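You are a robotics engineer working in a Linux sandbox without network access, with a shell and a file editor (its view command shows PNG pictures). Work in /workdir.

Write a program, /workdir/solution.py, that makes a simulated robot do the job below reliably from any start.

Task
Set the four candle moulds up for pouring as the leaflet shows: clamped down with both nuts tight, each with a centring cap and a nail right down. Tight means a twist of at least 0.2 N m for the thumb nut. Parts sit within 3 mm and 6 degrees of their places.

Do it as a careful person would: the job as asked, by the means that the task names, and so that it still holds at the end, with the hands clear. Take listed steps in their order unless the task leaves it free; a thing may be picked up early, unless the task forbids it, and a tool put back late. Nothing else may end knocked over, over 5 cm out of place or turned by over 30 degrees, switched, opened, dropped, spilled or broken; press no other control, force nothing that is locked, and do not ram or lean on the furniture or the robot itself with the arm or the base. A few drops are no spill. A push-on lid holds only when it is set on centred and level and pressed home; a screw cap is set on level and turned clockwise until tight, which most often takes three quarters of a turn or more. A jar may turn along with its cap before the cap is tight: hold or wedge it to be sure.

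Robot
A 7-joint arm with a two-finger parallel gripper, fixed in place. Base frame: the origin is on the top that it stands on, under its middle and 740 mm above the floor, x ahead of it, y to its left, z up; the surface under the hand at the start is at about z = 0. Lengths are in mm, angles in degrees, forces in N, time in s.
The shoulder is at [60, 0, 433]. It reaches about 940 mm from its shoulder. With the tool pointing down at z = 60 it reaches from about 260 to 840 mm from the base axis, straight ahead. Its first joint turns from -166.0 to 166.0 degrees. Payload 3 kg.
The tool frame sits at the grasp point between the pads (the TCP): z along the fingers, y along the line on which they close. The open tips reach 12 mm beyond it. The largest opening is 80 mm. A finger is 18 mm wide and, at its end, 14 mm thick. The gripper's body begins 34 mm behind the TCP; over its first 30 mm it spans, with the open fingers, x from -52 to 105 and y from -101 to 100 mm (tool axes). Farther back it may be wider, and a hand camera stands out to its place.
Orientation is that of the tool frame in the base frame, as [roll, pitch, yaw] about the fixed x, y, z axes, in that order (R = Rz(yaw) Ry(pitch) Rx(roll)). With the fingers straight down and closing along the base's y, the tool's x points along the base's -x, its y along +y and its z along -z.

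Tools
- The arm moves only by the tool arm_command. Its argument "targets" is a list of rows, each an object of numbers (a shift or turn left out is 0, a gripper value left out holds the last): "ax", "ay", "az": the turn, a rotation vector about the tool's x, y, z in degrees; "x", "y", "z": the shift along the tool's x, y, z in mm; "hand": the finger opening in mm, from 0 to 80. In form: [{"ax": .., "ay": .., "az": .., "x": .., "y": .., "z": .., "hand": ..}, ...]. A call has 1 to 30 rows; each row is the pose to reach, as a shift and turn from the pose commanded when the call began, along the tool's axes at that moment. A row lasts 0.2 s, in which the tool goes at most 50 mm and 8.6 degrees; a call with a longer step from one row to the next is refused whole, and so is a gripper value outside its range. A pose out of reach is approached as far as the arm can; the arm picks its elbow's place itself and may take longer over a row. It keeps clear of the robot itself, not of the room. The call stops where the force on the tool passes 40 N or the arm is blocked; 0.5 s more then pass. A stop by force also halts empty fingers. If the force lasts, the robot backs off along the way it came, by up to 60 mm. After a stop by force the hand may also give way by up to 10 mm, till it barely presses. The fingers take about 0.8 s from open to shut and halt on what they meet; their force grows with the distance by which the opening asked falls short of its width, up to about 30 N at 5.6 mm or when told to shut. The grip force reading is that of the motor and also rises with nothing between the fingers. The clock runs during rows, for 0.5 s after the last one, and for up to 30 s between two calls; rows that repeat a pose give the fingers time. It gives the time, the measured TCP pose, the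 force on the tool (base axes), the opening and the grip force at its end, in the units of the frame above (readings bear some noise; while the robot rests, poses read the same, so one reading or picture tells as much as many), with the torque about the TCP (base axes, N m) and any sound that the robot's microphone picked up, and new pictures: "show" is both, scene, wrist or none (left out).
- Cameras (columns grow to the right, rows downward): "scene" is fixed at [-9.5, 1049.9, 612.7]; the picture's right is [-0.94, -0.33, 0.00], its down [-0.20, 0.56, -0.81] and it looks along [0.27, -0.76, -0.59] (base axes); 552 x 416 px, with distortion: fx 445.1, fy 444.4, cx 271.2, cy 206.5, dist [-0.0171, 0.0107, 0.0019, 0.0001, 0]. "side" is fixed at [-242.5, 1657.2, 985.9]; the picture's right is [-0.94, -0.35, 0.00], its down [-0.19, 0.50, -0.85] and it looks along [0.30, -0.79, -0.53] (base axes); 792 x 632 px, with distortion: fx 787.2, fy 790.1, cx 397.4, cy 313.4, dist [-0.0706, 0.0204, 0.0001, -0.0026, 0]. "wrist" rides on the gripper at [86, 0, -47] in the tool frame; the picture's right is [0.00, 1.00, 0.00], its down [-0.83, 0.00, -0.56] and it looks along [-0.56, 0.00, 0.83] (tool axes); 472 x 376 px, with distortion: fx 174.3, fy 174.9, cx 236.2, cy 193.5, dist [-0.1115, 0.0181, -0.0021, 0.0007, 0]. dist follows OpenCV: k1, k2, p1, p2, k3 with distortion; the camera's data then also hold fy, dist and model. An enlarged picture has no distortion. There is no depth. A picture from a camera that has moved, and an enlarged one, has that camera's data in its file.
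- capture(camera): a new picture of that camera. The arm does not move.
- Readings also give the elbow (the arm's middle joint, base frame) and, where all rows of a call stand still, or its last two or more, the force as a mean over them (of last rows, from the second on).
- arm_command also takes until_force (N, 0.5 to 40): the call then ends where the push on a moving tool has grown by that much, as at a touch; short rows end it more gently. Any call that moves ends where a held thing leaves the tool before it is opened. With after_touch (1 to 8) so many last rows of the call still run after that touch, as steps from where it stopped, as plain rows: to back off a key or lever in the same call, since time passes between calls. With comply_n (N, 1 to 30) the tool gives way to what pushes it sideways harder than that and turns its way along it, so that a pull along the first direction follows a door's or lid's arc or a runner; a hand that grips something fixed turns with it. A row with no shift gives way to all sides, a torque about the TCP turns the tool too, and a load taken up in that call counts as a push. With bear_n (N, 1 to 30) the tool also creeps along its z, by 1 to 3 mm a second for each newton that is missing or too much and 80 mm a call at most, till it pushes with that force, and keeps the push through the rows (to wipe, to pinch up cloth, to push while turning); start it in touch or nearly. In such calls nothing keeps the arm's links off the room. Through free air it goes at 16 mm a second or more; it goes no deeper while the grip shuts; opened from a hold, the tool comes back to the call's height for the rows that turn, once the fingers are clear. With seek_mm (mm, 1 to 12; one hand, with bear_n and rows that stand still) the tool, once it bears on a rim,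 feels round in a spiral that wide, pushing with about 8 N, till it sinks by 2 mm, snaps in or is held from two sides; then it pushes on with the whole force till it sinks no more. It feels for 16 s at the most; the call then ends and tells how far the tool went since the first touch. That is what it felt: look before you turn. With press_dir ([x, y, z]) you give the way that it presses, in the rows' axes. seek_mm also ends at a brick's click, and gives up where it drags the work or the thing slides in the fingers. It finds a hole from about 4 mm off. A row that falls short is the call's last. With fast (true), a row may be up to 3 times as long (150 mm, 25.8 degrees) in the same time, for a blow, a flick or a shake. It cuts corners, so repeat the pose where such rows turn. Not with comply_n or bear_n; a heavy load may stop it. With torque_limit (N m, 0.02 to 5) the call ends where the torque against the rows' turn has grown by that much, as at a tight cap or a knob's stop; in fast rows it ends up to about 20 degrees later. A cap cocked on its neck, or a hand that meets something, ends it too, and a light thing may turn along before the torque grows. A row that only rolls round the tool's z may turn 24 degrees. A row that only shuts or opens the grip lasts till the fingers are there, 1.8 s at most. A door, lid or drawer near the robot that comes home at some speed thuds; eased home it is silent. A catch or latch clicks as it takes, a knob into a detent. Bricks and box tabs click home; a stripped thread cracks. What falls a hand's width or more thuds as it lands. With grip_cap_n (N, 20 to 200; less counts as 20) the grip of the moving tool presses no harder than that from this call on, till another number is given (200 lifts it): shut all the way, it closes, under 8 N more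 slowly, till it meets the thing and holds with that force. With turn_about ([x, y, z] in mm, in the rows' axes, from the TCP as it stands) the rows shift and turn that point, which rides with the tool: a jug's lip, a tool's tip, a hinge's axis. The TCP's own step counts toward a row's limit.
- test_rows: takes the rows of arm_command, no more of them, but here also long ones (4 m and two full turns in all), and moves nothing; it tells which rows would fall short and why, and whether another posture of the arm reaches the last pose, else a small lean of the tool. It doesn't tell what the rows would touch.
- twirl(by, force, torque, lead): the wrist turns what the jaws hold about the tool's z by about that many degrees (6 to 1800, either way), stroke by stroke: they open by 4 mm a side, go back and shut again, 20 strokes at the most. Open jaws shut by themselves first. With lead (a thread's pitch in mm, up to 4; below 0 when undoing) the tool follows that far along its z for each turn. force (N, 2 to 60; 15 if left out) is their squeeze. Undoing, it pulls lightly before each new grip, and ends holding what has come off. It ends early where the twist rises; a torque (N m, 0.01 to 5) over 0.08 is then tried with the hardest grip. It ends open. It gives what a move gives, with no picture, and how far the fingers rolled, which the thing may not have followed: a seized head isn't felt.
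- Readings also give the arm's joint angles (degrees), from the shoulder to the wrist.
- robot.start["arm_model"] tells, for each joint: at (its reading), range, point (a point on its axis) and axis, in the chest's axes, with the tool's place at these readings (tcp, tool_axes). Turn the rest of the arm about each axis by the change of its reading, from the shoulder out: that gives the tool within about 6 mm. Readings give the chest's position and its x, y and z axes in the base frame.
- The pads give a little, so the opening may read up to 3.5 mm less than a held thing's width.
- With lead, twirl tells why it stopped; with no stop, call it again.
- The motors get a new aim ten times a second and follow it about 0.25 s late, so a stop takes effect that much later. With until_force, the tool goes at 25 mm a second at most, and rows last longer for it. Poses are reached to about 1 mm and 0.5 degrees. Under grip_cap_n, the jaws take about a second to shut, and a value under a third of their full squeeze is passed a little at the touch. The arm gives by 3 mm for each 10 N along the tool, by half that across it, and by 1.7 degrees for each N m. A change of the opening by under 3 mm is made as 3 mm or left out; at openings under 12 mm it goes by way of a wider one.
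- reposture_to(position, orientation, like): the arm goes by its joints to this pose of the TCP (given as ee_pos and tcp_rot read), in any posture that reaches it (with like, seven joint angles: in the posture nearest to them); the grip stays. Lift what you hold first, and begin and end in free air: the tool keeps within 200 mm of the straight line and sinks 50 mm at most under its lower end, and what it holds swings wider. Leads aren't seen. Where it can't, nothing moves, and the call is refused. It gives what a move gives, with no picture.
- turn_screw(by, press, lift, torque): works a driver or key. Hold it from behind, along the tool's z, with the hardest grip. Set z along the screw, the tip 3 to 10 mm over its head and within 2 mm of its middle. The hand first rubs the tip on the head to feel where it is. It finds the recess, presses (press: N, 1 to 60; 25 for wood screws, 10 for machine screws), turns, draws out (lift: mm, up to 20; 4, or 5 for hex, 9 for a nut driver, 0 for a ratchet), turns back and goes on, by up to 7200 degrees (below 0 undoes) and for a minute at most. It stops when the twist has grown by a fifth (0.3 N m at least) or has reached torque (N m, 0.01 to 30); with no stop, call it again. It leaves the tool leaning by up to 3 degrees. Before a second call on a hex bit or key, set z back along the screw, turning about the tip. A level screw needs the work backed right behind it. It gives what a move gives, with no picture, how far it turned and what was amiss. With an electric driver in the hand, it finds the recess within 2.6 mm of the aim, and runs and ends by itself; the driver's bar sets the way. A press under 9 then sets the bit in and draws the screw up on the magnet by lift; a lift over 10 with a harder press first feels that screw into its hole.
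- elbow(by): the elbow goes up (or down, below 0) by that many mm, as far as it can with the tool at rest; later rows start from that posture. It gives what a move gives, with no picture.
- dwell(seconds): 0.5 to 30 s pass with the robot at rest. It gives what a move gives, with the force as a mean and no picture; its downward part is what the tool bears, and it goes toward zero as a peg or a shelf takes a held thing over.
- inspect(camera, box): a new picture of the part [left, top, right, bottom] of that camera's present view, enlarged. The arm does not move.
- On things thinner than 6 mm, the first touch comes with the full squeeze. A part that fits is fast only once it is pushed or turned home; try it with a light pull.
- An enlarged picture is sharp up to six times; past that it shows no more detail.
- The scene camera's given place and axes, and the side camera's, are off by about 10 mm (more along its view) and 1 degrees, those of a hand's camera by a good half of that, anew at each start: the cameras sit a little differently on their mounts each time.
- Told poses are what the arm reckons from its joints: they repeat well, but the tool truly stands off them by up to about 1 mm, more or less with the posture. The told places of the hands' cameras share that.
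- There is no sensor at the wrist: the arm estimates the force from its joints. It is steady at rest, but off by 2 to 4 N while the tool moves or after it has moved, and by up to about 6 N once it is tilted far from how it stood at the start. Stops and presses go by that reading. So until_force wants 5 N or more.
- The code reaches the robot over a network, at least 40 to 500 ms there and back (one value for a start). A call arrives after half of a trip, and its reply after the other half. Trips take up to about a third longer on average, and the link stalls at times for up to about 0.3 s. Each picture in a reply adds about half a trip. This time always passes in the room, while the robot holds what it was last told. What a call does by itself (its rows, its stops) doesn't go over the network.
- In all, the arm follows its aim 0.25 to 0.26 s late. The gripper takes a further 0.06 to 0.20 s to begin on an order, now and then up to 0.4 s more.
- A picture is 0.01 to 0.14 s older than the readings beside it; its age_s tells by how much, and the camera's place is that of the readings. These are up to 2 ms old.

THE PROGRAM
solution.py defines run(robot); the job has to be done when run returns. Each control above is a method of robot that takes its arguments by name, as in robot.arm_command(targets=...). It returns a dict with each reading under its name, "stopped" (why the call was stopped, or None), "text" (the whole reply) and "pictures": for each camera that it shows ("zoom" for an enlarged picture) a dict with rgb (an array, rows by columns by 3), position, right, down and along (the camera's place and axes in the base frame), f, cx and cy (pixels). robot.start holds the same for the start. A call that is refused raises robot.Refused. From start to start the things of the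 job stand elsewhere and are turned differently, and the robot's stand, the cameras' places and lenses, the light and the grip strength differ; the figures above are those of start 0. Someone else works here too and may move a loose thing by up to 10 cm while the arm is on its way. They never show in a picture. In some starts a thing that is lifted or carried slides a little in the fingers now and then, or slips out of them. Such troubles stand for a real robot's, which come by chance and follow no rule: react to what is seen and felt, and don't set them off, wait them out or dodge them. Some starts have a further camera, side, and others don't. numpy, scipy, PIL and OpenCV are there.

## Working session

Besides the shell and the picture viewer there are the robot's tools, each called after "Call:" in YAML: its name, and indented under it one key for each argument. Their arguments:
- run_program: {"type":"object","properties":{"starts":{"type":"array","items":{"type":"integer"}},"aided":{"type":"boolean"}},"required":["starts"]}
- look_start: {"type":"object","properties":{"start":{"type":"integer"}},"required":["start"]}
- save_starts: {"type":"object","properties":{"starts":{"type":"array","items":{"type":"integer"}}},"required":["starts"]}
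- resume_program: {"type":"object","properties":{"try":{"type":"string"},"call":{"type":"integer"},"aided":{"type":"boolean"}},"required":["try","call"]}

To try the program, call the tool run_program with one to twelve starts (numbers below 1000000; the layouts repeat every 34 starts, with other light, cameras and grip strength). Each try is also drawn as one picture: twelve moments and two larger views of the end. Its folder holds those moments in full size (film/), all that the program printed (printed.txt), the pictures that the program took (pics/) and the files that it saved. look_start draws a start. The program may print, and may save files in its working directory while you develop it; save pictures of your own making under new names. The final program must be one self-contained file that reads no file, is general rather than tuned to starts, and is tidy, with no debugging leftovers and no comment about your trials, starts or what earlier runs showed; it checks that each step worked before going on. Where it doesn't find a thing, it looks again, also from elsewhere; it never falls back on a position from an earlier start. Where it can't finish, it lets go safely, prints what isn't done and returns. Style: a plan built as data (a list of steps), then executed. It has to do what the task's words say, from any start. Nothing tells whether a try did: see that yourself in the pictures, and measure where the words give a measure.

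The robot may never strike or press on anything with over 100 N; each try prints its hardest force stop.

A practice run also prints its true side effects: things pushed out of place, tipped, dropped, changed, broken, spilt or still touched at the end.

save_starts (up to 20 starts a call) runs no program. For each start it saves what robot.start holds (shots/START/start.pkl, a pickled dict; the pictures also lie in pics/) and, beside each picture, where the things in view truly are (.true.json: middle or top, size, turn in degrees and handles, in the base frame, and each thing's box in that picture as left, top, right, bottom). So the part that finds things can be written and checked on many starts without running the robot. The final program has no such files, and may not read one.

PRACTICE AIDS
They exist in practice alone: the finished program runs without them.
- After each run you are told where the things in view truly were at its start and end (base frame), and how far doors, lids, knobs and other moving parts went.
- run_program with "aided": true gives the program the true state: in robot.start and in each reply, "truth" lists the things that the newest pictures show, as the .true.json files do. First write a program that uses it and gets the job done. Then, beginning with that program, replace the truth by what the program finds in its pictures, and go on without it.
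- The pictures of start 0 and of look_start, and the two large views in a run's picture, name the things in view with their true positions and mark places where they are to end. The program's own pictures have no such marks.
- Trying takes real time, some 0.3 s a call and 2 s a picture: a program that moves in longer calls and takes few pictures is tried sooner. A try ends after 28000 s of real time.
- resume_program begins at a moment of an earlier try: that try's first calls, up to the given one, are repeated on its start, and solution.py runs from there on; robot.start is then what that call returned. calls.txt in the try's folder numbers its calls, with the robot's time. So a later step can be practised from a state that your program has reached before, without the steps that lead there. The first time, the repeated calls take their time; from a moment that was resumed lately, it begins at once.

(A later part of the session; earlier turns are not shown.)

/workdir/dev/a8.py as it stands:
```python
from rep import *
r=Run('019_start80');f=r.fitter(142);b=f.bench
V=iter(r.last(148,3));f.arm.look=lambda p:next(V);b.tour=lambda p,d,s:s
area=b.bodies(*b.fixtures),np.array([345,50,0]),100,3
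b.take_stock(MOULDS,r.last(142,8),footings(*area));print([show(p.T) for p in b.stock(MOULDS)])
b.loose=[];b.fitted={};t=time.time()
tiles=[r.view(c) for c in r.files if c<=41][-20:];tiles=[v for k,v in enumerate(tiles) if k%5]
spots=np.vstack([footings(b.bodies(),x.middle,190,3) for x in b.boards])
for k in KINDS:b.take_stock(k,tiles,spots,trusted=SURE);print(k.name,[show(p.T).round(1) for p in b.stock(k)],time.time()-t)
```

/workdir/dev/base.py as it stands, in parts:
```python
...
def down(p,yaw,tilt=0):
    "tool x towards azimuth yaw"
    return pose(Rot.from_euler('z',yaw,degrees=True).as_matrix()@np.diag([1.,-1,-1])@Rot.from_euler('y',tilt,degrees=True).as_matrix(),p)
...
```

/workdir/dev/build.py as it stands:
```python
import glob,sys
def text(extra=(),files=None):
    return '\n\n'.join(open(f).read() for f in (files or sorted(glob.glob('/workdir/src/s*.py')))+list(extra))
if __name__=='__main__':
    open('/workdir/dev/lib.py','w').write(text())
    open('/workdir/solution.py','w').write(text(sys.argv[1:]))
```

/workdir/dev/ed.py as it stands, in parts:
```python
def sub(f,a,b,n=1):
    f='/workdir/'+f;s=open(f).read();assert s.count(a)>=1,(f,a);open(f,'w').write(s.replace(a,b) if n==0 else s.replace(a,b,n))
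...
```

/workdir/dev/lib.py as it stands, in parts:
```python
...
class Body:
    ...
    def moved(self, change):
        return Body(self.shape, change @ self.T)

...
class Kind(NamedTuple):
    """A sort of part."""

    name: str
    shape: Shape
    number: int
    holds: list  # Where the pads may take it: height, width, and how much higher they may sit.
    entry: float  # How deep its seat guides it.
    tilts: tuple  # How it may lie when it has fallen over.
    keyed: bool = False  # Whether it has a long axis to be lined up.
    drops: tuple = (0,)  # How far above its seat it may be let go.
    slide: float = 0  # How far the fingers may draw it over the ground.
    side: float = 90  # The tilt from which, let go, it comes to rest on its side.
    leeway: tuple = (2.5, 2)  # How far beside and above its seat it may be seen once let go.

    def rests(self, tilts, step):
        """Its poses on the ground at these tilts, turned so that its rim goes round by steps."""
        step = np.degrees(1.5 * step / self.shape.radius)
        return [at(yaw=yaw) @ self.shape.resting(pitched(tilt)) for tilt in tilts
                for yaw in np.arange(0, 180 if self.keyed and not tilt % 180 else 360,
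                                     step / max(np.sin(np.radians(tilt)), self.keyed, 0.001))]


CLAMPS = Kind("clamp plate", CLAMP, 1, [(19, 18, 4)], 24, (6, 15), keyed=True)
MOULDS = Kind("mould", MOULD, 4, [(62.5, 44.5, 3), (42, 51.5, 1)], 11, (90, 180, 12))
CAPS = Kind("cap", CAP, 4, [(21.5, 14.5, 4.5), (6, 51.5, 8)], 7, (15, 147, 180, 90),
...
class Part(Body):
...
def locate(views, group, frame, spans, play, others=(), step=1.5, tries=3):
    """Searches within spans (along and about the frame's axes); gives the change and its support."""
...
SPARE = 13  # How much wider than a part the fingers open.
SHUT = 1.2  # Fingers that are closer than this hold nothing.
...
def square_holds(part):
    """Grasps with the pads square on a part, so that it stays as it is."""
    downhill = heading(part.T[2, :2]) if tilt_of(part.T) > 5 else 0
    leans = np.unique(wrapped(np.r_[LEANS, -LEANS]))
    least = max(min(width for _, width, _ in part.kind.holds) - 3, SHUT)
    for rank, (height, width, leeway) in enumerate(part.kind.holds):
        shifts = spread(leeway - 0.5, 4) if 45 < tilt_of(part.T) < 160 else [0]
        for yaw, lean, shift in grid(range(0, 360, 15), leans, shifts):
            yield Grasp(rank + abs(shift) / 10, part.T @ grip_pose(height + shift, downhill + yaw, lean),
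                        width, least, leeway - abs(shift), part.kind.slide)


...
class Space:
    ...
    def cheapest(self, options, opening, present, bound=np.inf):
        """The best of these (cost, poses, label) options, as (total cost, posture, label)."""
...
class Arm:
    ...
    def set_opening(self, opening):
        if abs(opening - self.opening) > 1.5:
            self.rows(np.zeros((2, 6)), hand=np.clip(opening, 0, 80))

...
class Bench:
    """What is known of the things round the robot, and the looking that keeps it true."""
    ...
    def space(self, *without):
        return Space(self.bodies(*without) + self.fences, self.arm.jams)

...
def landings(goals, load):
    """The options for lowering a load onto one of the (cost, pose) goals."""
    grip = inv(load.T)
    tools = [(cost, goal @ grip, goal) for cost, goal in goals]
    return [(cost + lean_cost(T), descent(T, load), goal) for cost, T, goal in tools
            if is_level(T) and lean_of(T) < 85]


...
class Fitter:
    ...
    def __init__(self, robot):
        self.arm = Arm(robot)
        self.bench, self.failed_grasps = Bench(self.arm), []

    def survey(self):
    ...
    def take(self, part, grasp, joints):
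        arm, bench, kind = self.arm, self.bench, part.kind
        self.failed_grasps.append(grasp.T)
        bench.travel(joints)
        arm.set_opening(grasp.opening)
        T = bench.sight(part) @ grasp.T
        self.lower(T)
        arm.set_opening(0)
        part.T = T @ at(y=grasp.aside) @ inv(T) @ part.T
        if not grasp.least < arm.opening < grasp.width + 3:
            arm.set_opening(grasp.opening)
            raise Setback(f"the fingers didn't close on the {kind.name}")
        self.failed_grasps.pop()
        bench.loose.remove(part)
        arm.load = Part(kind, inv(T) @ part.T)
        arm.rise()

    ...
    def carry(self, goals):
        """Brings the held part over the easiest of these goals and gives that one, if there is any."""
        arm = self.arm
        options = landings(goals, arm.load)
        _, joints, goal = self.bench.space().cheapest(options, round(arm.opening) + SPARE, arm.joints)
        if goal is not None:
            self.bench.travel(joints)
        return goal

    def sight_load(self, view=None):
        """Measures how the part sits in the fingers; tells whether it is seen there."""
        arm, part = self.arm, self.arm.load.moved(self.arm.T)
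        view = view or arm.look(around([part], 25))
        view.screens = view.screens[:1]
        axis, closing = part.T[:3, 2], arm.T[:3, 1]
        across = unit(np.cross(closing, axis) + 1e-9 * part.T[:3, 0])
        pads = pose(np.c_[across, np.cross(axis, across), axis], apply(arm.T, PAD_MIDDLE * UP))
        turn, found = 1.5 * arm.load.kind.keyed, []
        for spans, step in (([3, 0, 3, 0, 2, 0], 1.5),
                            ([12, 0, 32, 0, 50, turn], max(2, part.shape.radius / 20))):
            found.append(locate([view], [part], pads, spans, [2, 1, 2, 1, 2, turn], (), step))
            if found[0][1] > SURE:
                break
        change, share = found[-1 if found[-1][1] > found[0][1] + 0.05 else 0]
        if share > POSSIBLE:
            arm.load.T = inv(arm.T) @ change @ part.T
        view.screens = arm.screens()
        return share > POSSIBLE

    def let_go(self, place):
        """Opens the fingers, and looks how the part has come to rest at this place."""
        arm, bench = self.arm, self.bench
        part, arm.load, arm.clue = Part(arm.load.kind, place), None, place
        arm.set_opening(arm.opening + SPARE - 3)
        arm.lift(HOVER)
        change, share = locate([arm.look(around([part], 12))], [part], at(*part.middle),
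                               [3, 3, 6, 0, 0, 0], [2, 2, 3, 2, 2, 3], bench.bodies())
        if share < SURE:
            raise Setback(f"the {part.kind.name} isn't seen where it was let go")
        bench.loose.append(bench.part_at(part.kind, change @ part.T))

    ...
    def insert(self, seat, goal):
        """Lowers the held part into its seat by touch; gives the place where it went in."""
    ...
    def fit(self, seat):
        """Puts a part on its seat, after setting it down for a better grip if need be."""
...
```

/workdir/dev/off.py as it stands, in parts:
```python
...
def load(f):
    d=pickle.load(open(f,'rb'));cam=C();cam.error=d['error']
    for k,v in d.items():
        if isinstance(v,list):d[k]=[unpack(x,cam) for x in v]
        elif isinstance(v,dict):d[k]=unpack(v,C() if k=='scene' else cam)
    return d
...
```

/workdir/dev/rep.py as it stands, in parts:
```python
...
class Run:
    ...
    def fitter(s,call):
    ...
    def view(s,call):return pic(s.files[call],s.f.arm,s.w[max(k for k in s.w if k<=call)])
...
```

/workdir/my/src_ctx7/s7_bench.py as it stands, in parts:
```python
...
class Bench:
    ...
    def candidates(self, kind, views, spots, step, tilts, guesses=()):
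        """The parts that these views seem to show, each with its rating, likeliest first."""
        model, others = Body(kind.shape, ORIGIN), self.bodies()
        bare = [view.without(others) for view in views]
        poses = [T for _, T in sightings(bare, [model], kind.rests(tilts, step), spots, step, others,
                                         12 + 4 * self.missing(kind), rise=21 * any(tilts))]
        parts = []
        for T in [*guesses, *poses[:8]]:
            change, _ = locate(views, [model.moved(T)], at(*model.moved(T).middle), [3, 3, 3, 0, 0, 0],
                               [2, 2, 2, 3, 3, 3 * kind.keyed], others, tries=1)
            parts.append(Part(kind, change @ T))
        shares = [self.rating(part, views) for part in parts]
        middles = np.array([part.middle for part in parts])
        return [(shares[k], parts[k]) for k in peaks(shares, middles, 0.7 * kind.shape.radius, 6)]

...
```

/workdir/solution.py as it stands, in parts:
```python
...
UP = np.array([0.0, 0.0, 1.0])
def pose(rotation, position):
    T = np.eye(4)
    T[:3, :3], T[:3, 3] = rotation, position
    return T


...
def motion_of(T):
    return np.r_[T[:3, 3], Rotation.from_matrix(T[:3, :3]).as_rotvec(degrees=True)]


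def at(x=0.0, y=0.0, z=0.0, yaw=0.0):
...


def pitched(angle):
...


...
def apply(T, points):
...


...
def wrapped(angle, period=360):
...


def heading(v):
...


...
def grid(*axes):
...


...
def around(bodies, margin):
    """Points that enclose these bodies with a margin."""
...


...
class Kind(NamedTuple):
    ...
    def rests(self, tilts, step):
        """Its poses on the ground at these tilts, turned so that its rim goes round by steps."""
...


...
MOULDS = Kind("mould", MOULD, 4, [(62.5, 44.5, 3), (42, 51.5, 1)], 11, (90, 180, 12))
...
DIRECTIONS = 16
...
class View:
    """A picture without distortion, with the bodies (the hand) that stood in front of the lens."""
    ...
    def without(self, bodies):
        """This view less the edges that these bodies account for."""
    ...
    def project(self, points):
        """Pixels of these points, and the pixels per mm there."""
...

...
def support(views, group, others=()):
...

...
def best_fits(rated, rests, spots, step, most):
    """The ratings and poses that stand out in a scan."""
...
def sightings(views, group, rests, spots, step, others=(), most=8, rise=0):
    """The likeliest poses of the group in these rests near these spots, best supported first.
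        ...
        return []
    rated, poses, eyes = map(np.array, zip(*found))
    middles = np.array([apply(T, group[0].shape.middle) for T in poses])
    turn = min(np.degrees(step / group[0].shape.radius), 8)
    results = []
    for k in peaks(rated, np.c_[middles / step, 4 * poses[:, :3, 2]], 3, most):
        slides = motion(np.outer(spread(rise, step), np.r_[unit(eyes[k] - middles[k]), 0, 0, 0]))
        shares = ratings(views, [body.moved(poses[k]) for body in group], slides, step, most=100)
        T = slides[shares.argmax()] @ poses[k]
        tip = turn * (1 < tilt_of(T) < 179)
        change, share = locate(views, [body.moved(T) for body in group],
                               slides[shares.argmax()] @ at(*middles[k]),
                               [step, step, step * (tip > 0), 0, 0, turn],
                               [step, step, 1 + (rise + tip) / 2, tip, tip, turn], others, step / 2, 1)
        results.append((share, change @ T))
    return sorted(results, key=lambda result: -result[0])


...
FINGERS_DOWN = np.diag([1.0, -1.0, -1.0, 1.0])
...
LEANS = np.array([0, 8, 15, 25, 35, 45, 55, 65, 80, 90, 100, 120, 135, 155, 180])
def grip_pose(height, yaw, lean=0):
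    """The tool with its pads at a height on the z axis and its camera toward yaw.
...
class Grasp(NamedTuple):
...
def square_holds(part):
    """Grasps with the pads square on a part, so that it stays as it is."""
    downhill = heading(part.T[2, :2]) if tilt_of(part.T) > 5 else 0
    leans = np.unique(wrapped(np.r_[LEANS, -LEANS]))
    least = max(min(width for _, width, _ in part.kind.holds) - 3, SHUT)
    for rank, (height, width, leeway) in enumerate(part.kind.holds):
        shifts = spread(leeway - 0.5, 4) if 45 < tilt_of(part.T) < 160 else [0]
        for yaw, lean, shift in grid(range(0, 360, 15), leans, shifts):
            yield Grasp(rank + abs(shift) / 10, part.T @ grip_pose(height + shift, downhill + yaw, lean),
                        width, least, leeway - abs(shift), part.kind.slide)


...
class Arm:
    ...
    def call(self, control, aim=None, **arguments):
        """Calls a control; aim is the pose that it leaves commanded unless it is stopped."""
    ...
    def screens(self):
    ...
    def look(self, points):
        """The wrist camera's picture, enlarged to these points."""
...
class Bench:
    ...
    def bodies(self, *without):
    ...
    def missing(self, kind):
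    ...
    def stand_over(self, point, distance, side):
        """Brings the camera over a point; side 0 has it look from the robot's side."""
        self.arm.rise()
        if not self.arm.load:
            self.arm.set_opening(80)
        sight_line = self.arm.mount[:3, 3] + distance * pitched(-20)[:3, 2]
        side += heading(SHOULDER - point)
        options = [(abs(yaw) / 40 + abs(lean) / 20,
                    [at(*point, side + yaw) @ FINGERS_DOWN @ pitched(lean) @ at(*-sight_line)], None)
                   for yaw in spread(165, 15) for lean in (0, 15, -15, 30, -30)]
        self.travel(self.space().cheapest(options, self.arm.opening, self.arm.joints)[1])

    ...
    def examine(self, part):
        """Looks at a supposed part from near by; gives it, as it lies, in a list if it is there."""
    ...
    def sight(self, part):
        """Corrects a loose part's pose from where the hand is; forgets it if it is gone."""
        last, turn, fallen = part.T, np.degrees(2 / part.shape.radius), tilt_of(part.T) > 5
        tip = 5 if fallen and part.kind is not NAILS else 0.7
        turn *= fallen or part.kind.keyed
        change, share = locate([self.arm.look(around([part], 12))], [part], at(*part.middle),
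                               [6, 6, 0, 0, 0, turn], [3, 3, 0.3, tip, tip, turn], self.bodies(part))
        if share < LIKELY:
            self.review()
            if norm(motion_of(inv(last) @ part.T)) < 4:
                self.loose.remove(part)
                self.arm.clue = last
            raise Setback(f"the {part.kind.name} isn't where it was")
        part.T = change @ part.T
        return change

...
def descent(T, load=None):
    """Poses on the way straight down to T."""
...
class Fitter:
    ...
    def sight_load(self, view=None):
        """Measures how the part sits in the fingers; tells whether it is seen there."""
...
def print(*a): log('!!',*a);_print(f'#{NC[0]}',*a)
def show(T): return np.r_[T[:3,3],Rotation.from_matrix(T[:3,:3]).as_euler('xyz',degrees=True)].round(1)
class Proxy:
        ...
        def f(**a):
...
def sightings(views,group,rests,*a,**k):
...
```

View /workdir/my/b.png

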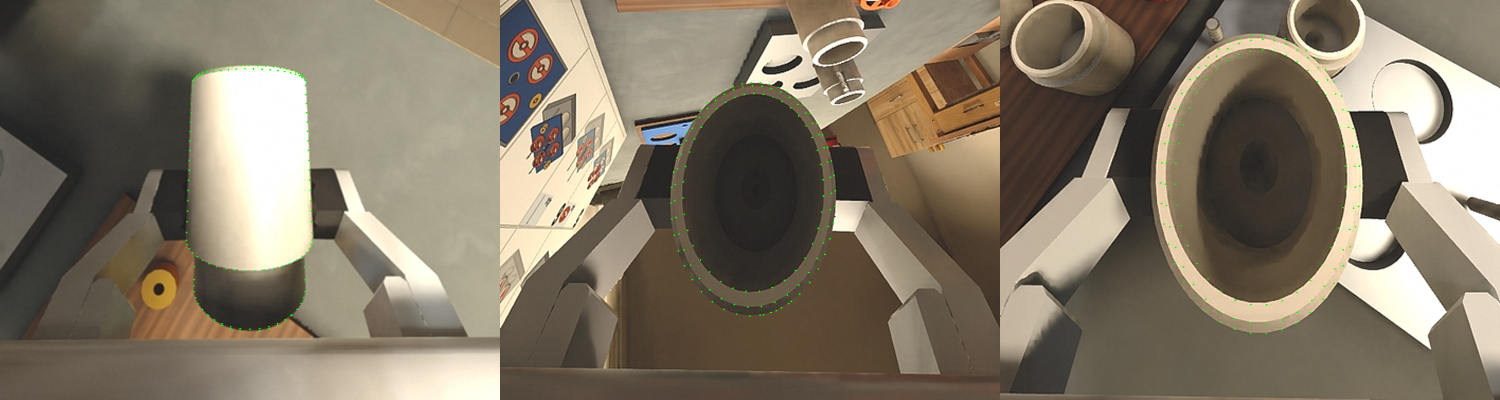

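```bash
cd /workdir && export OMP_NUM_THREADS=1 OPENBLAS_NUM_THREADS=1 && cat dev/ed.py && cat > /tmp/e.py <<'E'
import sys;sys.path.insert(0,'dev')
from ed import *
sub('s2_shapes','''    side: float = 90 ''','''    give: float = 0  # The share of its width by which the fingers may squash it.
    side: float = 90 ''')
sub('s2_shapes','11, (90, 180, 12))','11, (90, 180, 12), give=0.2)')
sub('s5_planning','least = max(min(width for _, width, _ in part.kind.holds) - 3, SHUT)','least = max((1 - part.kind.give) * min(width for _, width, _ in part.kind.holds) - 3, SHUT)')
sub('s8_job','''        self.bench, self.failed_grasps = Bench(self.arm), []
''','''        self.bench, self.grasp, self.failed_grasps = Bench(self.arm), None, []

    @property
    def girth(self):
        """How wide the load is when it isn't squeezed."""
        return max(self.arm.opening, self.grasp.width if self.arm.load.kind.give else 0)
''')
sub('s8_job','''        arm.load = Part(kind, inv(T) @ part.T)
''','''        arm.load, self.grasp = Part(kind, inv(T) @ part.T), grasp
''')
sub('s8_job','''        options = landings(goals, arm.load)
        _, joints, goal = self.bench.space().cheapest(options, round(arm.opening) + SPARE, arm.joints)
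''','''        options, opening = landings(goals, arm.load), round(self.girth) + SPARE
        _, joints, goal = self.bench.space().cheapest(options, opening, arm.joints)
''')
sub('s8_job','''        turn, found = 1.5 * arm.load.kind.keyed, []
''','''        squash = pads @ np.diag([1, arm.opening / self.girth, 1, 1]) @ inv(pads)
        forms = [part, part.moved(squash)] if self.girth > arm.opening + 2 else [part]
        turn, found = 1.5 * arm.load.kind.keyed, []
''')
sub('s8_job','''            found.append(locate([view], [part], pads, spans, [2, 1, 2, 1, 2, turn], (), step))
''','''            fits = [locate([view], [form], pads, spans, [2, 1, 2, 1, 2, turn], (), step)
                    for form in forms]
            found.append(max(fits, key=lambda fit: fit[1]))
''')
sub('s8_job','''        part, arm.load, arm.clue = Part(arm.load.kind, place), None, place
        arm.set_opening(arm.opening + SPARE - 3)
''','''        part, opening = Part(arm.load.kind, place), self.girth + SPARE - 3
        arm.load, arm.clue = None, place
        arm.set_opening(opening)
''')
E
python3 /tmp/e.py; awk 'length>100{print FILENAME":"FNR": "$0}' src/*.py
```

```text
def sub(f,a,b,n=1):
    f='/workdir/'+f;s=open(f).read();assert s.count(a)>=1,(f,a);open(f,'w').write(s.replace(a,b) if n==0 else s.replace(a,b,n))
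def between(f,a,b,new):
    f='/workdir/'+f;s=open(f).read();i=s.index(a);j=s.index(b,i+1) if b else len(s);open(f,'w').write(s[:i]+new+s[j:])
src/s1_geometry.py:236:     """The nearby pose, a little tipped and raised or lowered, in which a rod lies lowest on these."""
src/s3_vision.py:101:         strokes = np.int32(np.rint(self.project(points[:, None] + tangents[:, None] * [[-3], [3]])[0]))
src/s3_vision.py:104:             cv2.polylines(mask, list(strokes[abs(wrapped(sectors - k, DIRECTIONS)) < 3]), False, 0, 4)
src/s3_vision.py:233:     """Searches within spans (along and about the frame's axes); gives the change and its support."""
src/s3_vision.py:264:     found = [(*fit, eye) for eye in scans for fit in best_fits(scans[eye], rests, spots, step, most)]
src/s3_vision.py:283:                                [step, step, 1 + (rise + tip) / 2, tip, tip, turn], others, step / 2, 1)
src/s3_vision.py:293:     for reach, loss in [(1.5, "linear"), *((r, "cauchy") for r in (4, 3, 2, 1.5, 1, 0.6, 0.4, 0.3))]:
src/s5_planning.py:50:             yield Grasp(rank + abs(shift) / 10, part.T @ grip_pose(height + shift, downhill + yaw, lean),
src/s6_arm.py:48:         """Shuts the fingers again to learn whether a load that has slipped is still between them."""
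src/s6_arm.py:113:         picture = self.call("inspect", camera="wrist", box=[int(v) for v in box])["pictures"]["zoom"]
src/s7_bench.py:15:         self.yard = None  # Spots on the bench, among the kit and just before it, to set parts down on.
src/s7_bench.py:63:                     [at(*point, side + yaw) @ FINGERS_DOWN @ pitched(lean) @ at(*-sight_line)], None)
src/s7_bench.py:137:         self.yard = apply(rack, grid(np.arange(left + 40, right, 20), np.arange(front - 90, back, 20), [0]))
src/s7_bench.py:181:             change, share = locate(tiles, [board], board.T, [12, 12, 0, 0, 0, 3], [3, 3, 0, 0, 0, 1],
src/s7_bench.py:193:         """A part as it is seen; a lying nail is put on the ground, as its shadow belies its height."""
src/s7_bench.py:218:         found = sightings([view.without(others) for view in views], [model], kind.rests(tilts, step),
src/s7_bench.py:225:             change, _ = locate(views, [model.moved(T)], T @ at(*kind.shape.middle), [2, 2, 6, 0, 0, 0],
src/s7_bench.py:247:                     self.loose += [part] if tilts is standing and share > trusted else self.examine(part)
src/s7_bench.py:263:         """Looks for missing parts: where one was lost, over the whole kit, and then all round it."""
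src/s7_bench.py:285:                                [6, 6, 0, 0, 0, turn], [3, 3, 0.3, tip, tip, turn], self.bodies(part))
src/s7_bench.py:296:         """Corrects the plate's pose from a view of a place on it; gives the change at that place."""
src/s8_job.py:61:                     again = at(*apply(T, height * UP) + 12 * UP) @ grip_pose(0, heading(-T[:, 2]), 40)
src/s8_job.py:62:                     cost = space.cheapest([(0, descent(again), None)], width + SPARE, self.arm.joints)[0]
src/s8_job.py:76:         """The best grasp that can bring a part to one of the goals, and the posture to begin it in."""
src/s8_job.py:135:         """Brings the held part over the easiest of these goals and gives that one, if there is any."""
src/s8_job.py:138:         _, joints, goal = self.bench.space().cheapest(options, round(arm.opening) + SPARE, arm.joints)
src/s8_job.py:176:         """Sets the held part on a free spot by touch; it is turned only if it is seen in the hand."""
src/s8_job.py:257:         """Brings the upright hand over a fitted part; gives the pose with its pads at that height."""
src/s8_job.py:273:         change, share = locate([self.arm.look(around([nut], 8))], [nut], nut.T, [1.5, 1.5, 9, 0, 0, 0],Traceback (most recent call last):
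  File "/tmp/e.py", line 3, in <module>
    sub('s2_shapes','''    side: float = 90 ''','''    give: float = 0  # The share of its width by which the fingers may squash it.
    ~~~^^^^^^^^^^^^^^^^^^^^^^^^^^^^^^^^^^^^^^^^^^^^^^^^^^^^^^^^^^^^^^^^^^^^^^^^^^^^^^^^^^^^^^^^^^^^^^^^^^^^^^^^^^^^^^^^^^^^^^^^^^^^^
        side: float = 90 ''')
        ^^^^^^^^^^^^^^^^^^^^^
  File "/workdir/dev/ed.py", line 2, in sub
    f='/workdir/'+f;s=open(f).read();assert s.count(a)>=1,(f,a);open(f,'w').write(s.replace(a,b) if n==0 else s.replace(a,b,n))
                      ~~~~^^^
FileNotFoundError: [Errno 2] No such file or directory: '/workdir/s2_shapes'
```

```bash
cd /workdir && export OMP_NUM_THREADS=1 OPENBLAS_NUM_THREADS=1 && sed -i -E "s/^sub\('(s[0-9]_[a-z]+)'/sub('src\/\1.py'/" /tmp/e.py && python3 /tmp/e.py && cat > /tmp/e2.py <<'E'
import sys;sys.path.insert(0,'dev')
from ed import *
G,V,P,A,B,J=['src/%s.py'%n for n in('s1_geometry','s3_vision','s5_planning','s6_arm','s7_bench','s8_job')]
sub(G,'"""The nearby pose, a little tipped and raised or lowered, in which a rod lies lowest on these."""','"""The nearby pose in which a lying rod rests lowest on these bodies."""')
sub(V,'''        strokes = np.int32(np.rint(self.project(points[:, None] + tangents[:, None] * [[-3], [3]])[0]))
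''','''        ends = points[:, None] + tangents[:, None] * [[-3], [3]]
        strokes = np.int32(np.rint(self.project(ends)[0]))
''')
sub(V,'''            cv2.polylines(mask, list(strokes[abs(wrapped(sectors - k, DIRECTIONS)) < 3]), False, 0, 4)
''','''            alike = abs(wrapped(sectors - k, DIRECTIONS)) < 3
            cv2.polylines(mask, list(strokes[alike]), False, 0, 4)
''')
sub(V,'''"""Searches within spans (along and about the frame's axes); gives the change and its support."""''','''"""The best change within spans (along and about the frame's axes), and its support."""''')
sub(V,'''    found = [(*fit, eye) for eye in scans for fit in best_fits(scans[eye], rests, spots, step, most)]
''','''    found = [(*fit, eye) for eye, scan in scans.items()
             for fit in best_fits(scan, rests, spots, step, most)]
''')
sub(V,'''        change, share = locate(views, [body.moved(T) for body in group],
                               slides[shares.argmax()] @ at(*middles[k]),
                               [step, step, step * (tip > 0), 0, 0, turn],
                               [step, step, 1 + (rise + tip) / 2, tip, tip, turn], others, step / 2, 1)
''','''        spans = [step, step, step * (tip > 0), 0, 0, turn]
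        play = [step, step, 1 + (rise + tip) / 2, tip, tip, turn]
        change, share = locate(views, [body.moved(T) for body in group], slide @ at(*middles[k]),
                               spans, play, others, step / 2, tries=1)
''')
sub(V,'''        T = slides[shares.argmax()] @ poses[k]
''','''        slide = slides[shares.argmax()]
        T = slide @ poses[k]
''')
sub(V,'''    for reach, loss in [(1.5, "linear"), *((r, "cauchy") for r in (4, 3, 2, 1.5, 1, 0.6, 0.4, 0.3))]:
''','''    rounds = [(1.5, "linear"), *((reach, "cauchy") for reach in (4, 3, 2, 1.5, 1, 0.6, 0.4, 0.3))]
    for reach, loss in rounds:
''')
sub(P,'''            yield Grasp(rank + abs(shift) / 10, part.T @ grip_pose(height + shift, downhill + yaw, lean),
                        width, least, leeway - abs(shift), part.kind.slide)
''','''            T = part.T @ grip_pose(height + shift, downhill + yaw, lean)
            yield Grasp(rank + abs(shift) / 10, T, width, least, leeway - abs(shift), kind.slide)
''')
sub(P,'''    leans = np.unique(wrapped(np.r_[LEANS, -LEANS]))
    least = max((1 - part.kind.give) * min(width for _, width, _ in part.kind.holds) - 3, SHUT)
    for rank, (height, width, leeway) in enumerate(part.kind.holds):
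''','''    kind, leans = part.kind, np.unique(wrapped(np.r_[LEANS, -LEANS]))
    least = max((1 - kind.give) * min(width for _, width, _ in kind.holds) - 3, SHUT)
    for rank, (height, width, leeway) in enumerate(kind.holds):
''')
sub(A,'"""Shuts the fingers again to learn whether a load that has slipped is still between them."""','"""Shuts the fingers again to learn whether a load that has slipped is still there."""')
sub(A,'''        picture = self.call("inspect", camera="wrist", box=[int(v) for v in box])["pictures"]["zoom"]
        return View(picture, self.camera, self.screens())
''','''        reply = self.call("inspect", camera="wrist", box=[int(v) for v in box])
        return View(reply["pictures"]["zoom"], self.camera, self.screens())
''')
sub(B,'# Spots on the bench, among the kit and just before it, to set parts down on.','# Spots among the kit and just before it, to set parts down on.')
sub(B,'''        options = [(abs(yaw) / 40 + abs(lean) / 20,
                    [at(*point, side + yaw) @ FINGERS_DOWN @ pitched(lean) @ at(*-sight_line)], None)
                   for yaw in spread(165, 15) for lean in (0, 15, -15, 30, -30)]
''','''        options = []
        for yaw, lean in grid(spread(165, 15), (0, 15, -15, 30, -30)):
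            T = at(*point, side + yaw) @ FINGERS_DOWN @ pitched(lean) @ at(*-sight_line)
            options.append((abs(yaw) / 40 + abs(lean) / 20, [T], None))
''')
sub(B,'''        self.yard = apply(rack, grid(np.arange(left + 40, right, 20), np.arange(front - 90, back, 20), [0]))
''','''        self.yard = apply(rack, grid(np.arange(left + 40, right, 20),
                                     np.arange(front - 90, back, 20), [0]))
''')
sub(B,'''[12, 12, 0, 0, 0, 3], [3, 3, 0, 0, 0, 1],
                                   self.fixtures, step=3)''','''[12, 12, 0, 0, 0, 3],
                                   [3, 3, 0, 0, 0, 1], self.fixtures, step=3)''')
sub(B,'"""A part as it is seen; a lying nail is put on the ground, as its shadow belies its height."""','"""A part as it is seen; a lying nail, whose shadow belies its height, is laid down."""')
sub(B,'''        found = sightings([view.without(others) for view in views], [model], kind.rests(tilts, step),
                          spots, step, others, 10 + 4 * self.missing(kind), rise=21 * any(tilts))
''','''        bare = [view.without(others) for view in views]
        found = sightings(bare, [model], kind.rests(tilts, step), spots, step, others,
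                          most=10 + 4 * self.missing(kind), rise=21 * any(tilts))
''')
sub(B,'''T @ at(*kind.shape.middle), [2, 2, 6, 0, 0, 0],
                               [2, 2, 2, 3, 3, 3 * kind.keyed], others, step=2, tries=1)''','''T @ at(*kind.shape.middle),
                               [2, 2, 6, 0, 0, 0], [2, 2, 2, 3, 3, 3 * kind.keyed], others, 2, 1)''')
sub(B,'''                    self.loose += [part] if tilts is standing and share > trusted else self.examine(part)
''','''                    plain = tilts is standing and share > trusted
                    self.loose += [part] if plain else self.examine(part)
''')
sub(B,'"""Looks for missing parts: where one was lost, over the whole kit, and then all round it."""','"""Looks for missing parts: where one was lost, over the kit, and then all round it."""')
sub(B,'''        change, share = locate([self.arm.look(around([part], 12))], [part], at(*part.middle),
                               [6, 6, 0, 0, 0, turn], [3, 3, 0.3, tip, tip, turn], self.bodies(part))
''','''        view = self.arm.look(around([part], 12))
        change, share = locate([view], [part], at(*part.middle), [6, 6, 0, 0, 0, turn],
                               [3, 3, 0.3, tip, tip, turn], self.bodies(part))
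''')
sub(B,'''"""Corrects the plate's pose from a view of a place on it; gives the change at that place."""''','''"""Corrects the plate's pose from a view of a place on it; gives the change there."""''')
sub(J,'''                    again = at(*apply(T, height * UP) + 12 * UP) @ grip_pose(0, heading(-T[:, 2]), 40)
                    cost = space.cheapest([(0, descent(again), None)], width + SPARE, self.arm.joints)[0]
''','''                    again = at(*apply(T, height * UP)) @ grip_pose(12, heading(-T[:, 2]), 40)
                    option = 0, descent(again), None
                    cost = space.cheapest([option], width + SPARE, self.arm.joints)[0]
''')
sub(J,'"""The best grasp that can bring a part to one of the goals, and the posture to begin it in."""','"""The best grasp that can bring a part to one of the goals, and the posture above it."""')
sub(J,'"""Brings the held part over the easiest of these goals and gives that one, if there is any."""','"""Brings the load over the easiest of these goals and gives that one, if there is any."""')
sub(J,'"""Sets the held part on a free spot by touch; it is turned only if it is seen in the hand."""','"""Sets the load on a free spot by touch; it is turned only if it is seen in the hand."""')
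sub(J,'"""Brings the upright hand over a fitted part; gives the pose with its pads at that height."""','"""Brings the hand over a fitted part; gives the pose with its pads at that height."""')
sub(J,'''        change, share = locate([self.arm.look(around([nut], 8))], [nut], nut.T, [1.5, 1.5, 9, 0, 0, 0],
                               [0.5, 0.5, 5, 0, 0, 0], self.bench.bodies(nut))
''','''        view = self.arm.look(around([nut], 8))
        change, share = locate([view], [nut], nut.T, [1.5, 1.5, 9, 0, 0, 0],
                               [0.5, 0.5, 5, 0, 0, 0], self.bench.bodies(nut))
''')
E
python3 /tmp/e2.py; awk 'length>100{print FILENAME":"FNR": "$0}' src/*.py; python3 dev/build.py; python3 -m pyflakes solution.py 2>&1 | head
cat > dev/b2.py <<'E'
from rep import *
def P(v):return pose(Rotation.from_euler('xyz',v[3:],degrees=True).as_matrix(),v[:3])
for run,call,T,w,g in(('022_start43',146,[57.4,420.2,153.2,6.2,89.7,38.3],41.6,51.5),('022_start39',112,[388.8,-176.3,154.6,8.6,90,-109.9],41.6,51.5),('022_start39',151,[403.7,258.4,154.4,-165.4,-90,21.6],41.6,51.5),('022_start39',171,[343.1,-78.7,128.5,0,0,0],44.2,51.5)):
    r=Run(run);f=r.fitter(call);v=r.view(call);H=v.screens[0].T
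    f.arm.reading=dict(ee_pos=H[:3,3],tcp_rot=show(H)[3:],width=w);f.arm.load=Part(MOULDS,inv(H)@P(T));f.grasp=Grasp(0,H,g,0,0)
    print(f.sight_load(v),motion_of(inv(P(T))@H@f.arm.load.T))
E
python3 dev/b2.py; (timeout 500 python3 dev/a8.py > /tmp/a8.txt 2>&1 &) ; timeout 500 python3 dev/mock.py 6 2>&1 | tail -20; sleep 20; cut -c1-200 /tmp/a8.txt
```

```text
python3.13: No module named pyflakes
True [-0.76 -0.36 -1.56 -0.02  0.72  0.  ]
True [ 0.66  0.28 -0.12  0.1   0.22 -0.  ]
True [-0.28 -0.02  0.48 -0.32 -0.14 -0.  ]
True [-0.02  0.52 -0.06  0.07  0.01 -0.  ]
6 mo15 mo8 mo15 mo15 ca45s26?(8) ca45?(5) nu45(5) nu12(5) ca25 ca15 ca45(5) ca55(5) na15 na8 | < 2 down:128><n nut 2:128><n nut 2:130><n nut 2:128><n nut 2:130>< 1 home:147> 65 3566 179s
[array([289.28,   4.2 ,   9.29,  -0.01,   0.14,   0.  ]), array([ 304.77,   66.94,   34.82,    4.37,  -89.84, -151.38])]
clamp plate [array([381.8, 512.8,   8.2,   0.2,   0. ,  88.2])] 31.52400040626526
mould [array([289. ,   4.2,   9.3,  -0. ,   0.1,  -0. ]), array([287.1,  86.3,   9.1,   0.1,   0.1,  -4.1]), array([384.2,   6.6,   9.2,   0.1,  -0. ,  -4.1]), array([382.2,  88.6,   8.9,   0.2,   0.1
cap [array([290.9, -77.8,   8.8,   0.3,   0.1,  91.3]), array([194.1,   2. ,   9.1,   0.2,   0.1,  91.1]), array([196. , -79.9,   8.9,   0.2,  -0.1,  91.6]), array([192.1,  84. ,   8.8,  -0.1,   0.1, 
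nail [array([274. , 494. ,   8.5,   0.8,  -0.3, -91.8]), array([276. , 539.1,   8.4,   1.1,  -0.2, -91.8]), array([277.2, 584. ,   8.4,   1. ,  -0.3, -91.8]), array([272.1, 449.2,   8.3,   0.5,  -0.1,
nut [array([236.5, 568.6,   8.8,   1.5,   0.1,  -4. ]), array([213.2, 432.8,   8.7,  -0.4,   0.3,  -4. ])] 100.14326786994934
```

```bash
cd /workdir && python3 dev/build.py dev/dbg.py && df -h /workdir | tail -1
```

```text
/dev/vda        252G  3.1G   79G   4% /
```

Call:
run_program:
  starts: [113,114,123,47,49,63]

```text
start 113: the program ran to its end; ended at 1342 s after 485 calls; force stops 0; side effects: none; picture: runs/023_start113/film.png
truly, at the start (base frame, mm): cooling plate middle [262.0, 158.0, 43.0], turned -90.0 degrees; single mould middle [304.0, -16.0, 43.0], turned -94.0 degrees; centring cap middle [209.0, -10.0, 21.0], turned -94.0 degrees; long nail middle [274.0, 488.0, 59.0], turned -90.0 degrees; single mould middle [299.0, -98.0, 43.0], turned -94.0 degrees; centring cap middle [204.0, -92.0, 21.0], turned -94.0 degrees; long nail middle [274.0, 443.0, 59.0], turned -90.0 degrees; single mould middle [399.0, -23.0, 43.0], turned -94.0 degrees; centring cap middle [199.0, -174.0, 21.0], turned -94.0 degrees; long nail middle [274.0, 398.0, 59.0], turned -90.0 degrees; single mould middle [377.0, -108.0, 43.0], turned -26.0 degrees; centring cap middle [293.0, -180.0, 21.0], turned -94.0 degrees; long nail middle [274.0, 353.0, 59.0], turned -90.0 degrees; clamp plate middle [388.0, 394.0, 25.0], turned -87.0 degrees; thumb nut middle [170.0, 498.0, 10.0], turned 28.0 degrees; thumb nut middle [209.0, 326.0, 17.0], turned 41.0 degrees
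truly, at the end (base frame, mm): cooling plate middle [258.0, 159.0, 43.0], turned -92.0 degrees; single mould middle [296.0, 194.0, 44.0], turned -81.0 degrees; centring cap middle [220.0, 123.0, 82.0], turned -91.0 degrees; long nail middle [220.0, 123.0, 64.0], turned -35.0 degrees; single mould middle [293.0, 120.0, 44.0], turned -77.0 degrees; centring cap middle [296.0, 194.0, 83.0], turned -91.0 degrees; long nail middle [222.0, 196.0, 64.0], turned -49.0 degrees; single mould middle [220.0, 123.0, 44.0], turned -83.0 degrees; centring cap middle [293.0, 120.0, 82.0], turned -92.0 degrees; long nail middle [293.0, 120.0, 64.0], turned -101.0 degrees; single mould middle [222.0, 197.0, 44.0], turned 34.0 degrees; centring cap middle [222.0, 196.0, 83.0], turned -92.0 degrees; long nail middle [296.0, 194.0, 64.0], turned 12.0 degrees; clamp plate middle [259.0, 158.0, 78.0], turned 88.0 degrees; thumb nut middle [261.0, 249.0, 76.0], turned 20.0 degrees; thumb nut middle [255.0, 69.0, 76.0], turned 113.0 degrees
#69 fit mould 2: the mould has left the fingers
#485 The moulds are ready for pouring.

start 114: the program ran to its end; ended at 1377 s after 526 calls; force stops 0; side effects: none; picture: runs/023_start114/film.png
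truly, at the start (base frame, mm): cooling plate middle [242.0, 253.0, 43.0], turned -87.0 degrees; single mould middle [288.0, 86.0, 43.0], turned -89.0 degrees; centring cap middle [193.0, 84.0, 21.0], turned -89.0 degrees; long nail middle [276.0, 585.0, 59.0], turned -92.0 degrees; single mould middle [290.0, 4.0, 43.0], turned -89.0 degrees; centring cap middle [195.0, 2.0, 21.0], turned -89.0 degrees; long nail middle [275.0, 540.0, 59.0], turned -92.0 degrees; single mould middle [383.0, 89.0, 43.0], turned -89.0 degrees; centring cap middle [197.0, -80.0, 21.0], turned -89.0 degrees; long nail middle [274.0, 495.0, 59.0], turned -92.0 degrees; single mould middle [385.0, 7.0, 43.0], turned -89.0 degrees; centring cap middle [292.0, -78.0, 21.0], turned -89.0 degrees; long nail middle [272.0, 450.0, 59.0], turned -92.0 degrees; clamp plate middle [382.0, 513.0, 25.0], turned -92.0 degrees; thumb nut middle [237.0, 569.0, 17.0], turned 115.0 degrees; thumb nut middle [214.0, 433.0, 17.0], turned -37.0 degrees
truly, at the end (base frame, mm): cooling plate middle [236.0, 252.0, 43.0], turned -90.0 degrees; single mould middle [200.0, 289.0, 44.0], turned -58.0 degrees; centring cap middle [200.0, 215.0, 83.0], turned -92.0 degrees; long nail middle [201.0, 215.0, 64.0], turned -47.0 degrees; single mould middle [273.0, 289.0, 44.0], turned -40.0 degrees; centring cap middle [274.0, 289.0, 83.0], turned -92.0 degrees; long nail middle [274.0, 215.0, 64.0], turned -59.0 degrees; single mould middle [200.0, 215.0, 44.0], turned -61.0 degrees; centring cap middle [200.0, 290.0, 83.0], turned -90.0 degrees; long nail middle [200.0, 290.0, 64.0], turned -66.0 degrees; single mould middle [273.0, 215.0, 44.0], turned -59.0 degrees; centring cap middle [274.0, 215.0,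 82.0], turned -91.0 degrees; long nail middle [274.0, 289.0, 64.0], turned -130.0 degrees; clamp plate middle [237.0, 252.0, 78.0], turned -90.0 degrees; thumb nut middle [236.0, 162.0, 76.0], turned -93.0 degrees; thumb nut middle [236.0, 342.0, 76.0], turned -8.0 degrees
#150 fit clamp plate: the clamp plate has left the fingers
#174 fit clamp plate: the clamp plate has left the fingers
#526 The moulds are ready for pouring.

start 123: the program did not end by itself; ended at 59 s after 41 calls; force stops 0; side effects: none; picture: runs/023_start123/film.png
truly, at the start (base frame, mm): cooling plate middle [257.0, 261.0, 43.0], turned -89.0 degrees; single mould middle [286.0, 90.0, 43.0], turned 7.0 degrees; centring cap middle [187.0, 76.0, 21.0], turned -90.0 degrees; long nail middle [276.0, 600.0, 59.0], turned -89.0 degrees; single mould middle [282.0, -6.0, 43.0], turned -90.0 degrees; centring cap middle [187.0, -6.0, 21.0], turned -90.0 degrees; long nail middle [277.0, 555.0, 59.0], turned -89.0 degrees; single mould middle [377.0, 76.0, 43.0], turned -90.0 degrees; centring cap middle [187.0, -88.0, 21.0], turned -90.0 degrees; long nail middle [278.0, 510.0, 59.0], turned -89.0 degrees; single mould middle [377.0, -6.0, 43.0], turned -90.0 degrees; centring cap middle [282.0, -88.0, 21.0], turned -90.0 degrees; long nail middle [279.0, 465.0, 59.0], turned -89.0 degrees; clamp plate middle [425.0, 571.0, 25.0], turned -178.0 degrees; thumb nut middle [167.0, 590.0, 13.0], turned -89.0 degrees; thumb nut middle [199.0, 469.0, 17.0], turned -128.0 degrees
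truly, at the end (base frame, mm): cooling plate middle [257.0, 261.0, 43.0], turned -89.0 degrees; single mould middle [286.0, 90.0, 43.0], turned 7.0 degrees; centring cap middle [187.0, 76.0, 21.0], turned -90.0 degrees; long nail middle [276.0, 600.0, 59.0], turned -89.0 degrees; single mould middle [282.0, -6.0, 43.0], turned -90.0 degrees; centring cap middle [187.0, -6.0, 21.0], turned -90.0 degrees; long nail middle [277.0, 555.0, 59.0], turned -89.0 degrees; single mould middle [377.0, 76.0, 43.0], turned -90.0 degrees; centring cap middle [187.0, -88.0, 21.0], turned -90.0 degrees; long nail middle [278.0, 510.0, 59.0], turned -89.0 degrees; single mould middle [377.0, -6.0, 43.0], turned -90.0 degrees; centring cap middle [282.0, -88.0, 21.0], turned -90.0 degrees; long nail middle [279.0, 465.0, 59.0], turned -89.0 degrees; clamp plate middle [425.0, 571.0, 25.0], turned -178.0 degrees; thumb nut middle [167.0, 590.0, 13.0], turned -89.0 degrees; thumb nut middle [199.0, 469.0, 17.0], turned -128.0 degrees

start 47: the program ran to its end; ended at 1283 s after 479 calls; force stops 0; side effects: none; picture: runs/023_start47/film.png
truly, at the start (base frame, mm): cooling plate middle [263.0, 294.0, 43.0], turned -93.0 degrees; single mould middle [295.0, 130.0, 43.0], turned -89.0 degrees; centring cap middle [200.0, 128.0, 21.0], turned -89.0 degrees; long nail middle [274.0, 638.0, 59.0], turned -90.0 degrees; single mould middle [315.0, 44.0, 43.0], turned -93.0 degrees; centring cap middle [201.0, 46.0, 21.0], turned -89.0 degrees; long nail middle [274.0, 593.0, 59.0], turned -90.0 degrees; single mould middle [407.0, 148.0, 43.0], turned -105.0 degrees; centring cap middle [202.0, -36.0, 21.0], turned -89.0 degrees; long nail middle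 [274.0, 548.0, 59.0], turned -90.0 degrees; single mould middle [391.0, 50.0, 43.0], turned -89.0 degrees; centring cap middle [297.0, -34.0, 21.0], turned -89.0 degrees; long nail middle [274.0, 503.0, 59.0], turned -90.0 degrees; clamp plate middle [382.0, 570.0, 25.0], turned -90.0 degrees; thumb nut middle [196.0, 633.0, 17.0], turned 27.0 degrees; thumb nut middle [169.0, 505.0, 10.0], turned -152.0 degrees
truly, at the end (base frame, mm): cooling plate middle [259.0, 292.0, 43.0], turned -95.0 degrees; single mould middle [225.0, 332.0, 44.0], turned -92.0 degrees; centring cap middle [220.0, 257.0, 83.0], turned 84.0 degrees; long nail middle [220.0, 257.0, 64.0], turned -44.0 degrees; single mould middle [299.0, 325.0, 44.0], turned -41.0 degrees; centring cap middle [225.0, 332.0, 83.0], turned -97.0 degrees; long nail middle [292.0, 252.0, 64.0], turned -149.0 degrees; single mould middle [220.0, 258.0, 44.0], turned -90.0 degrees; centring cap middle [299.0, 326.0, 83.0], turned -95.0 degrees; long nail middle [225.0, 333.0, 64.0], turned -134.0 degrees; single mould middle [293.0, 252.0, 44.0], turned -67.0 degrees; centring cap middle [292.0, 252.0, 83.0], turned -96.0 degrees; long nail middle [299.0, 326.0, 64.0], turned -135.0 degrees; clamp plate middle [259.0, 292.0, 78.0], turned -96.0 degrees; thumb nut middle [251.0, 202.0, 76.0], turned -7.0 degrees; thumb nut middle [267.0, 381.0, 76.0], turned 147.0 degrees
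#479 The moulds are ready for pouring.

start 49: the program ran to its end; ended at 1396 s after 487 calls; force stops 0; side effects: none; picture: runs/023_start49/film.png
truly, at the start (base frame, mm): cooling plate middle [247.0, 265.0, 43.0], turned -80.0 degrees; single mould middle [304.0, 77.0, 43.0], turned -96.0 degrees; centring cap middle [209.0, 87.0, 21.0], turned -96.0 degrees; long nail middle [274.0, 588.0, 59.0], turned -90.0 degrees; single mould middle [295.0, -5.0, 43.0], turned -96.0 degrees; centring cap middle [200.0, 6.0, 21.0], turned -96.0 degrees; long nail middle [274.0, 543.0, 59.0], turned -90.0 degrees; single mould middle [398.0, 67.0, 43.0], turned -96.0 degrees; centring cap middle [192.0, -76.0, 21.0], turned -96.0 degrees; long nail middle [274.0, 498.0, 59.0], turned -90.0 degrees; single mould middle [389.0, -15.0, 43.0], turned -96.0 degrees; centring cap middle [286.0, -86.0, 21.0], turned -96.0 degrees; long nail middle [274.0, 453.0, 59.0], turned -90.0 degrees; clamp plate middle [382.0, 520.0, 25.0], turned -90.0 degrees; thumb nut middle [164.0, 566.0, 13.0], turned -101.0 degrees; thumb nut middle [226.0, 462.0, 17.0], turned -105.0 degrees
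truly, at the end (base frame, mm): cooling plate middle [244.0, 264.0, 43.0], turned -83.0 degrees; single mould middle [202.0, 296.0, 44.0], turned -88.0 degrees; centring cap middle [284.0, 232.0, 82.0], turned -86.0 degrees; long nail middle [211.0, 222.0, 64.0], turned -37.0 degrees; single mould middle [276.0, 306.0, 44.0], turned -42.0 degrees; centring cap middle [275.0, 306.0, 83.0], turned -81.0 degrees; long nail middle [284.0, 232.0, 64.0], turned -126.0 degrees; single mould middle [212.0, 222.0, 44.0], turned -31.0 degrees; centring cap middle [201.0, 296.0, 83.0], turned -82.0 degrees; long nail middle [201.0, 296.0, 64.0], turned -86.0 degrees; single mould middle [285.0, 232.0, 44.0], turned -50.0 degrees; centring cap middle [211.0, 222.0, 83.0], turned -83.0 degrees; long nail middle [275.0, 305.0, 64.0], turned -125.0 degrees; clamp plate middle [244.0, 264.0, 78.0], turned -83.0 degrees; thumb nut middle [232.0, 353.0, 76.0], turned -22.0 degrees; thumb nut middle [255.0, 175.0, 76.0], turned -38.0 degrees
#73 fit mould 2: the mould has left the fingers
#487 The moulds are ready for pouring.

start 63: the program ran to its end; ended at 1317 s after 484 calls; force stops 0; side effects: none; picture: runs/023_start63/film.png
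truly, at the start (base frame, mm): cooling plate middle [250.0, 364.0, 43.0], turned -93.0 degrees; single mould middle [305.0, 186.0, 43.0], turned -92.0 degrees; centring cap middle [210.0, 188.0, 21.0], turned -92.0 degrees; long nail middle [278.0, 697.0, 59.0], turned -91.0 degrees; single mould middle [303.0, 104.0, 43.0], turned -92.0 degrees; centring cap middle [208.0, 106.0, 21.0], turned -92.0 degrees; long nail middle [278.0, 652.0, 59.0], turned -91.0 degrees; single mould middle [400.0, 183.0, 43.0], turned -92.0 degrees; centring cap middle [206.0, 24.0, 21.0], turned -92.0 degrees; long nail middle [277.0, 607.0, 59.0], turned -91.0 degrees; single mould middle [378.0, 107.0, 43.0], turned -172.0 degrees; centring cap middle [301.0, 22.0, 21.0], turned -92.0 degrees; long nail middle [277.0, 562.0, 59.0], turned -91.0 degrees; clamp plate middle [385.0, 628.0, 25.0], turned -91.0 degrees; thumb nut middle [173.0, 691.0, 10.0], turned 117.0 degrees; thumb nut middle [215.0, 584.0, 17.0], turned -91.0 degrees
truly, at the end (base frame, mm): cooling plate middle [249.0, 364.0, 43.0], turned -93.0 degrees; single mould middle [214.0, 403.0, 44.0], turned -85.0 degrees; centring cap middle [211.0, 329.0, 82.0], turned -91.0 degrees; long nail middle [211.0, 329.0, 64.0], turned -42.0 degrees; single mould middle [289.0, 399.0, 44.0], turned -35.0 degrees; centring cap middle [214.0, 402.0, 83.0], turned -93.0 degrees; long nail middle [285.0, 325.0, 64.0], turned -70.0 degrees; single mould middle [211.0, 329.0, 44.0], turned -37.0 degrees; centring cap middle [288.0, 399.0, 83.0], turned -93.0 degrees; long nail middle [214.0, 402.0, 64.0], turned -55.0 degrees; single mould middle [285.0, 325.0, 44.0], turned -156.0 degrees; centring cap middle [285.0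, 325.0, 82.0], turned -94.0 degrees; long nail middle [288.0, 399.0, 64.0], turned -92.0 degrees; clamp plate middle [250.0, 363.0, 78.0], turned -93.0 degrees; thumb nut middle [254.0, 454.0, 76.0], turned 152.0 degrees; thumb nut middle [245.0, 274.0, 76.0], turned 113.0 degrees
#145 fit clamp plate: the clamp plate has left the fingers
#484 The moulds are ready for pouring.
```

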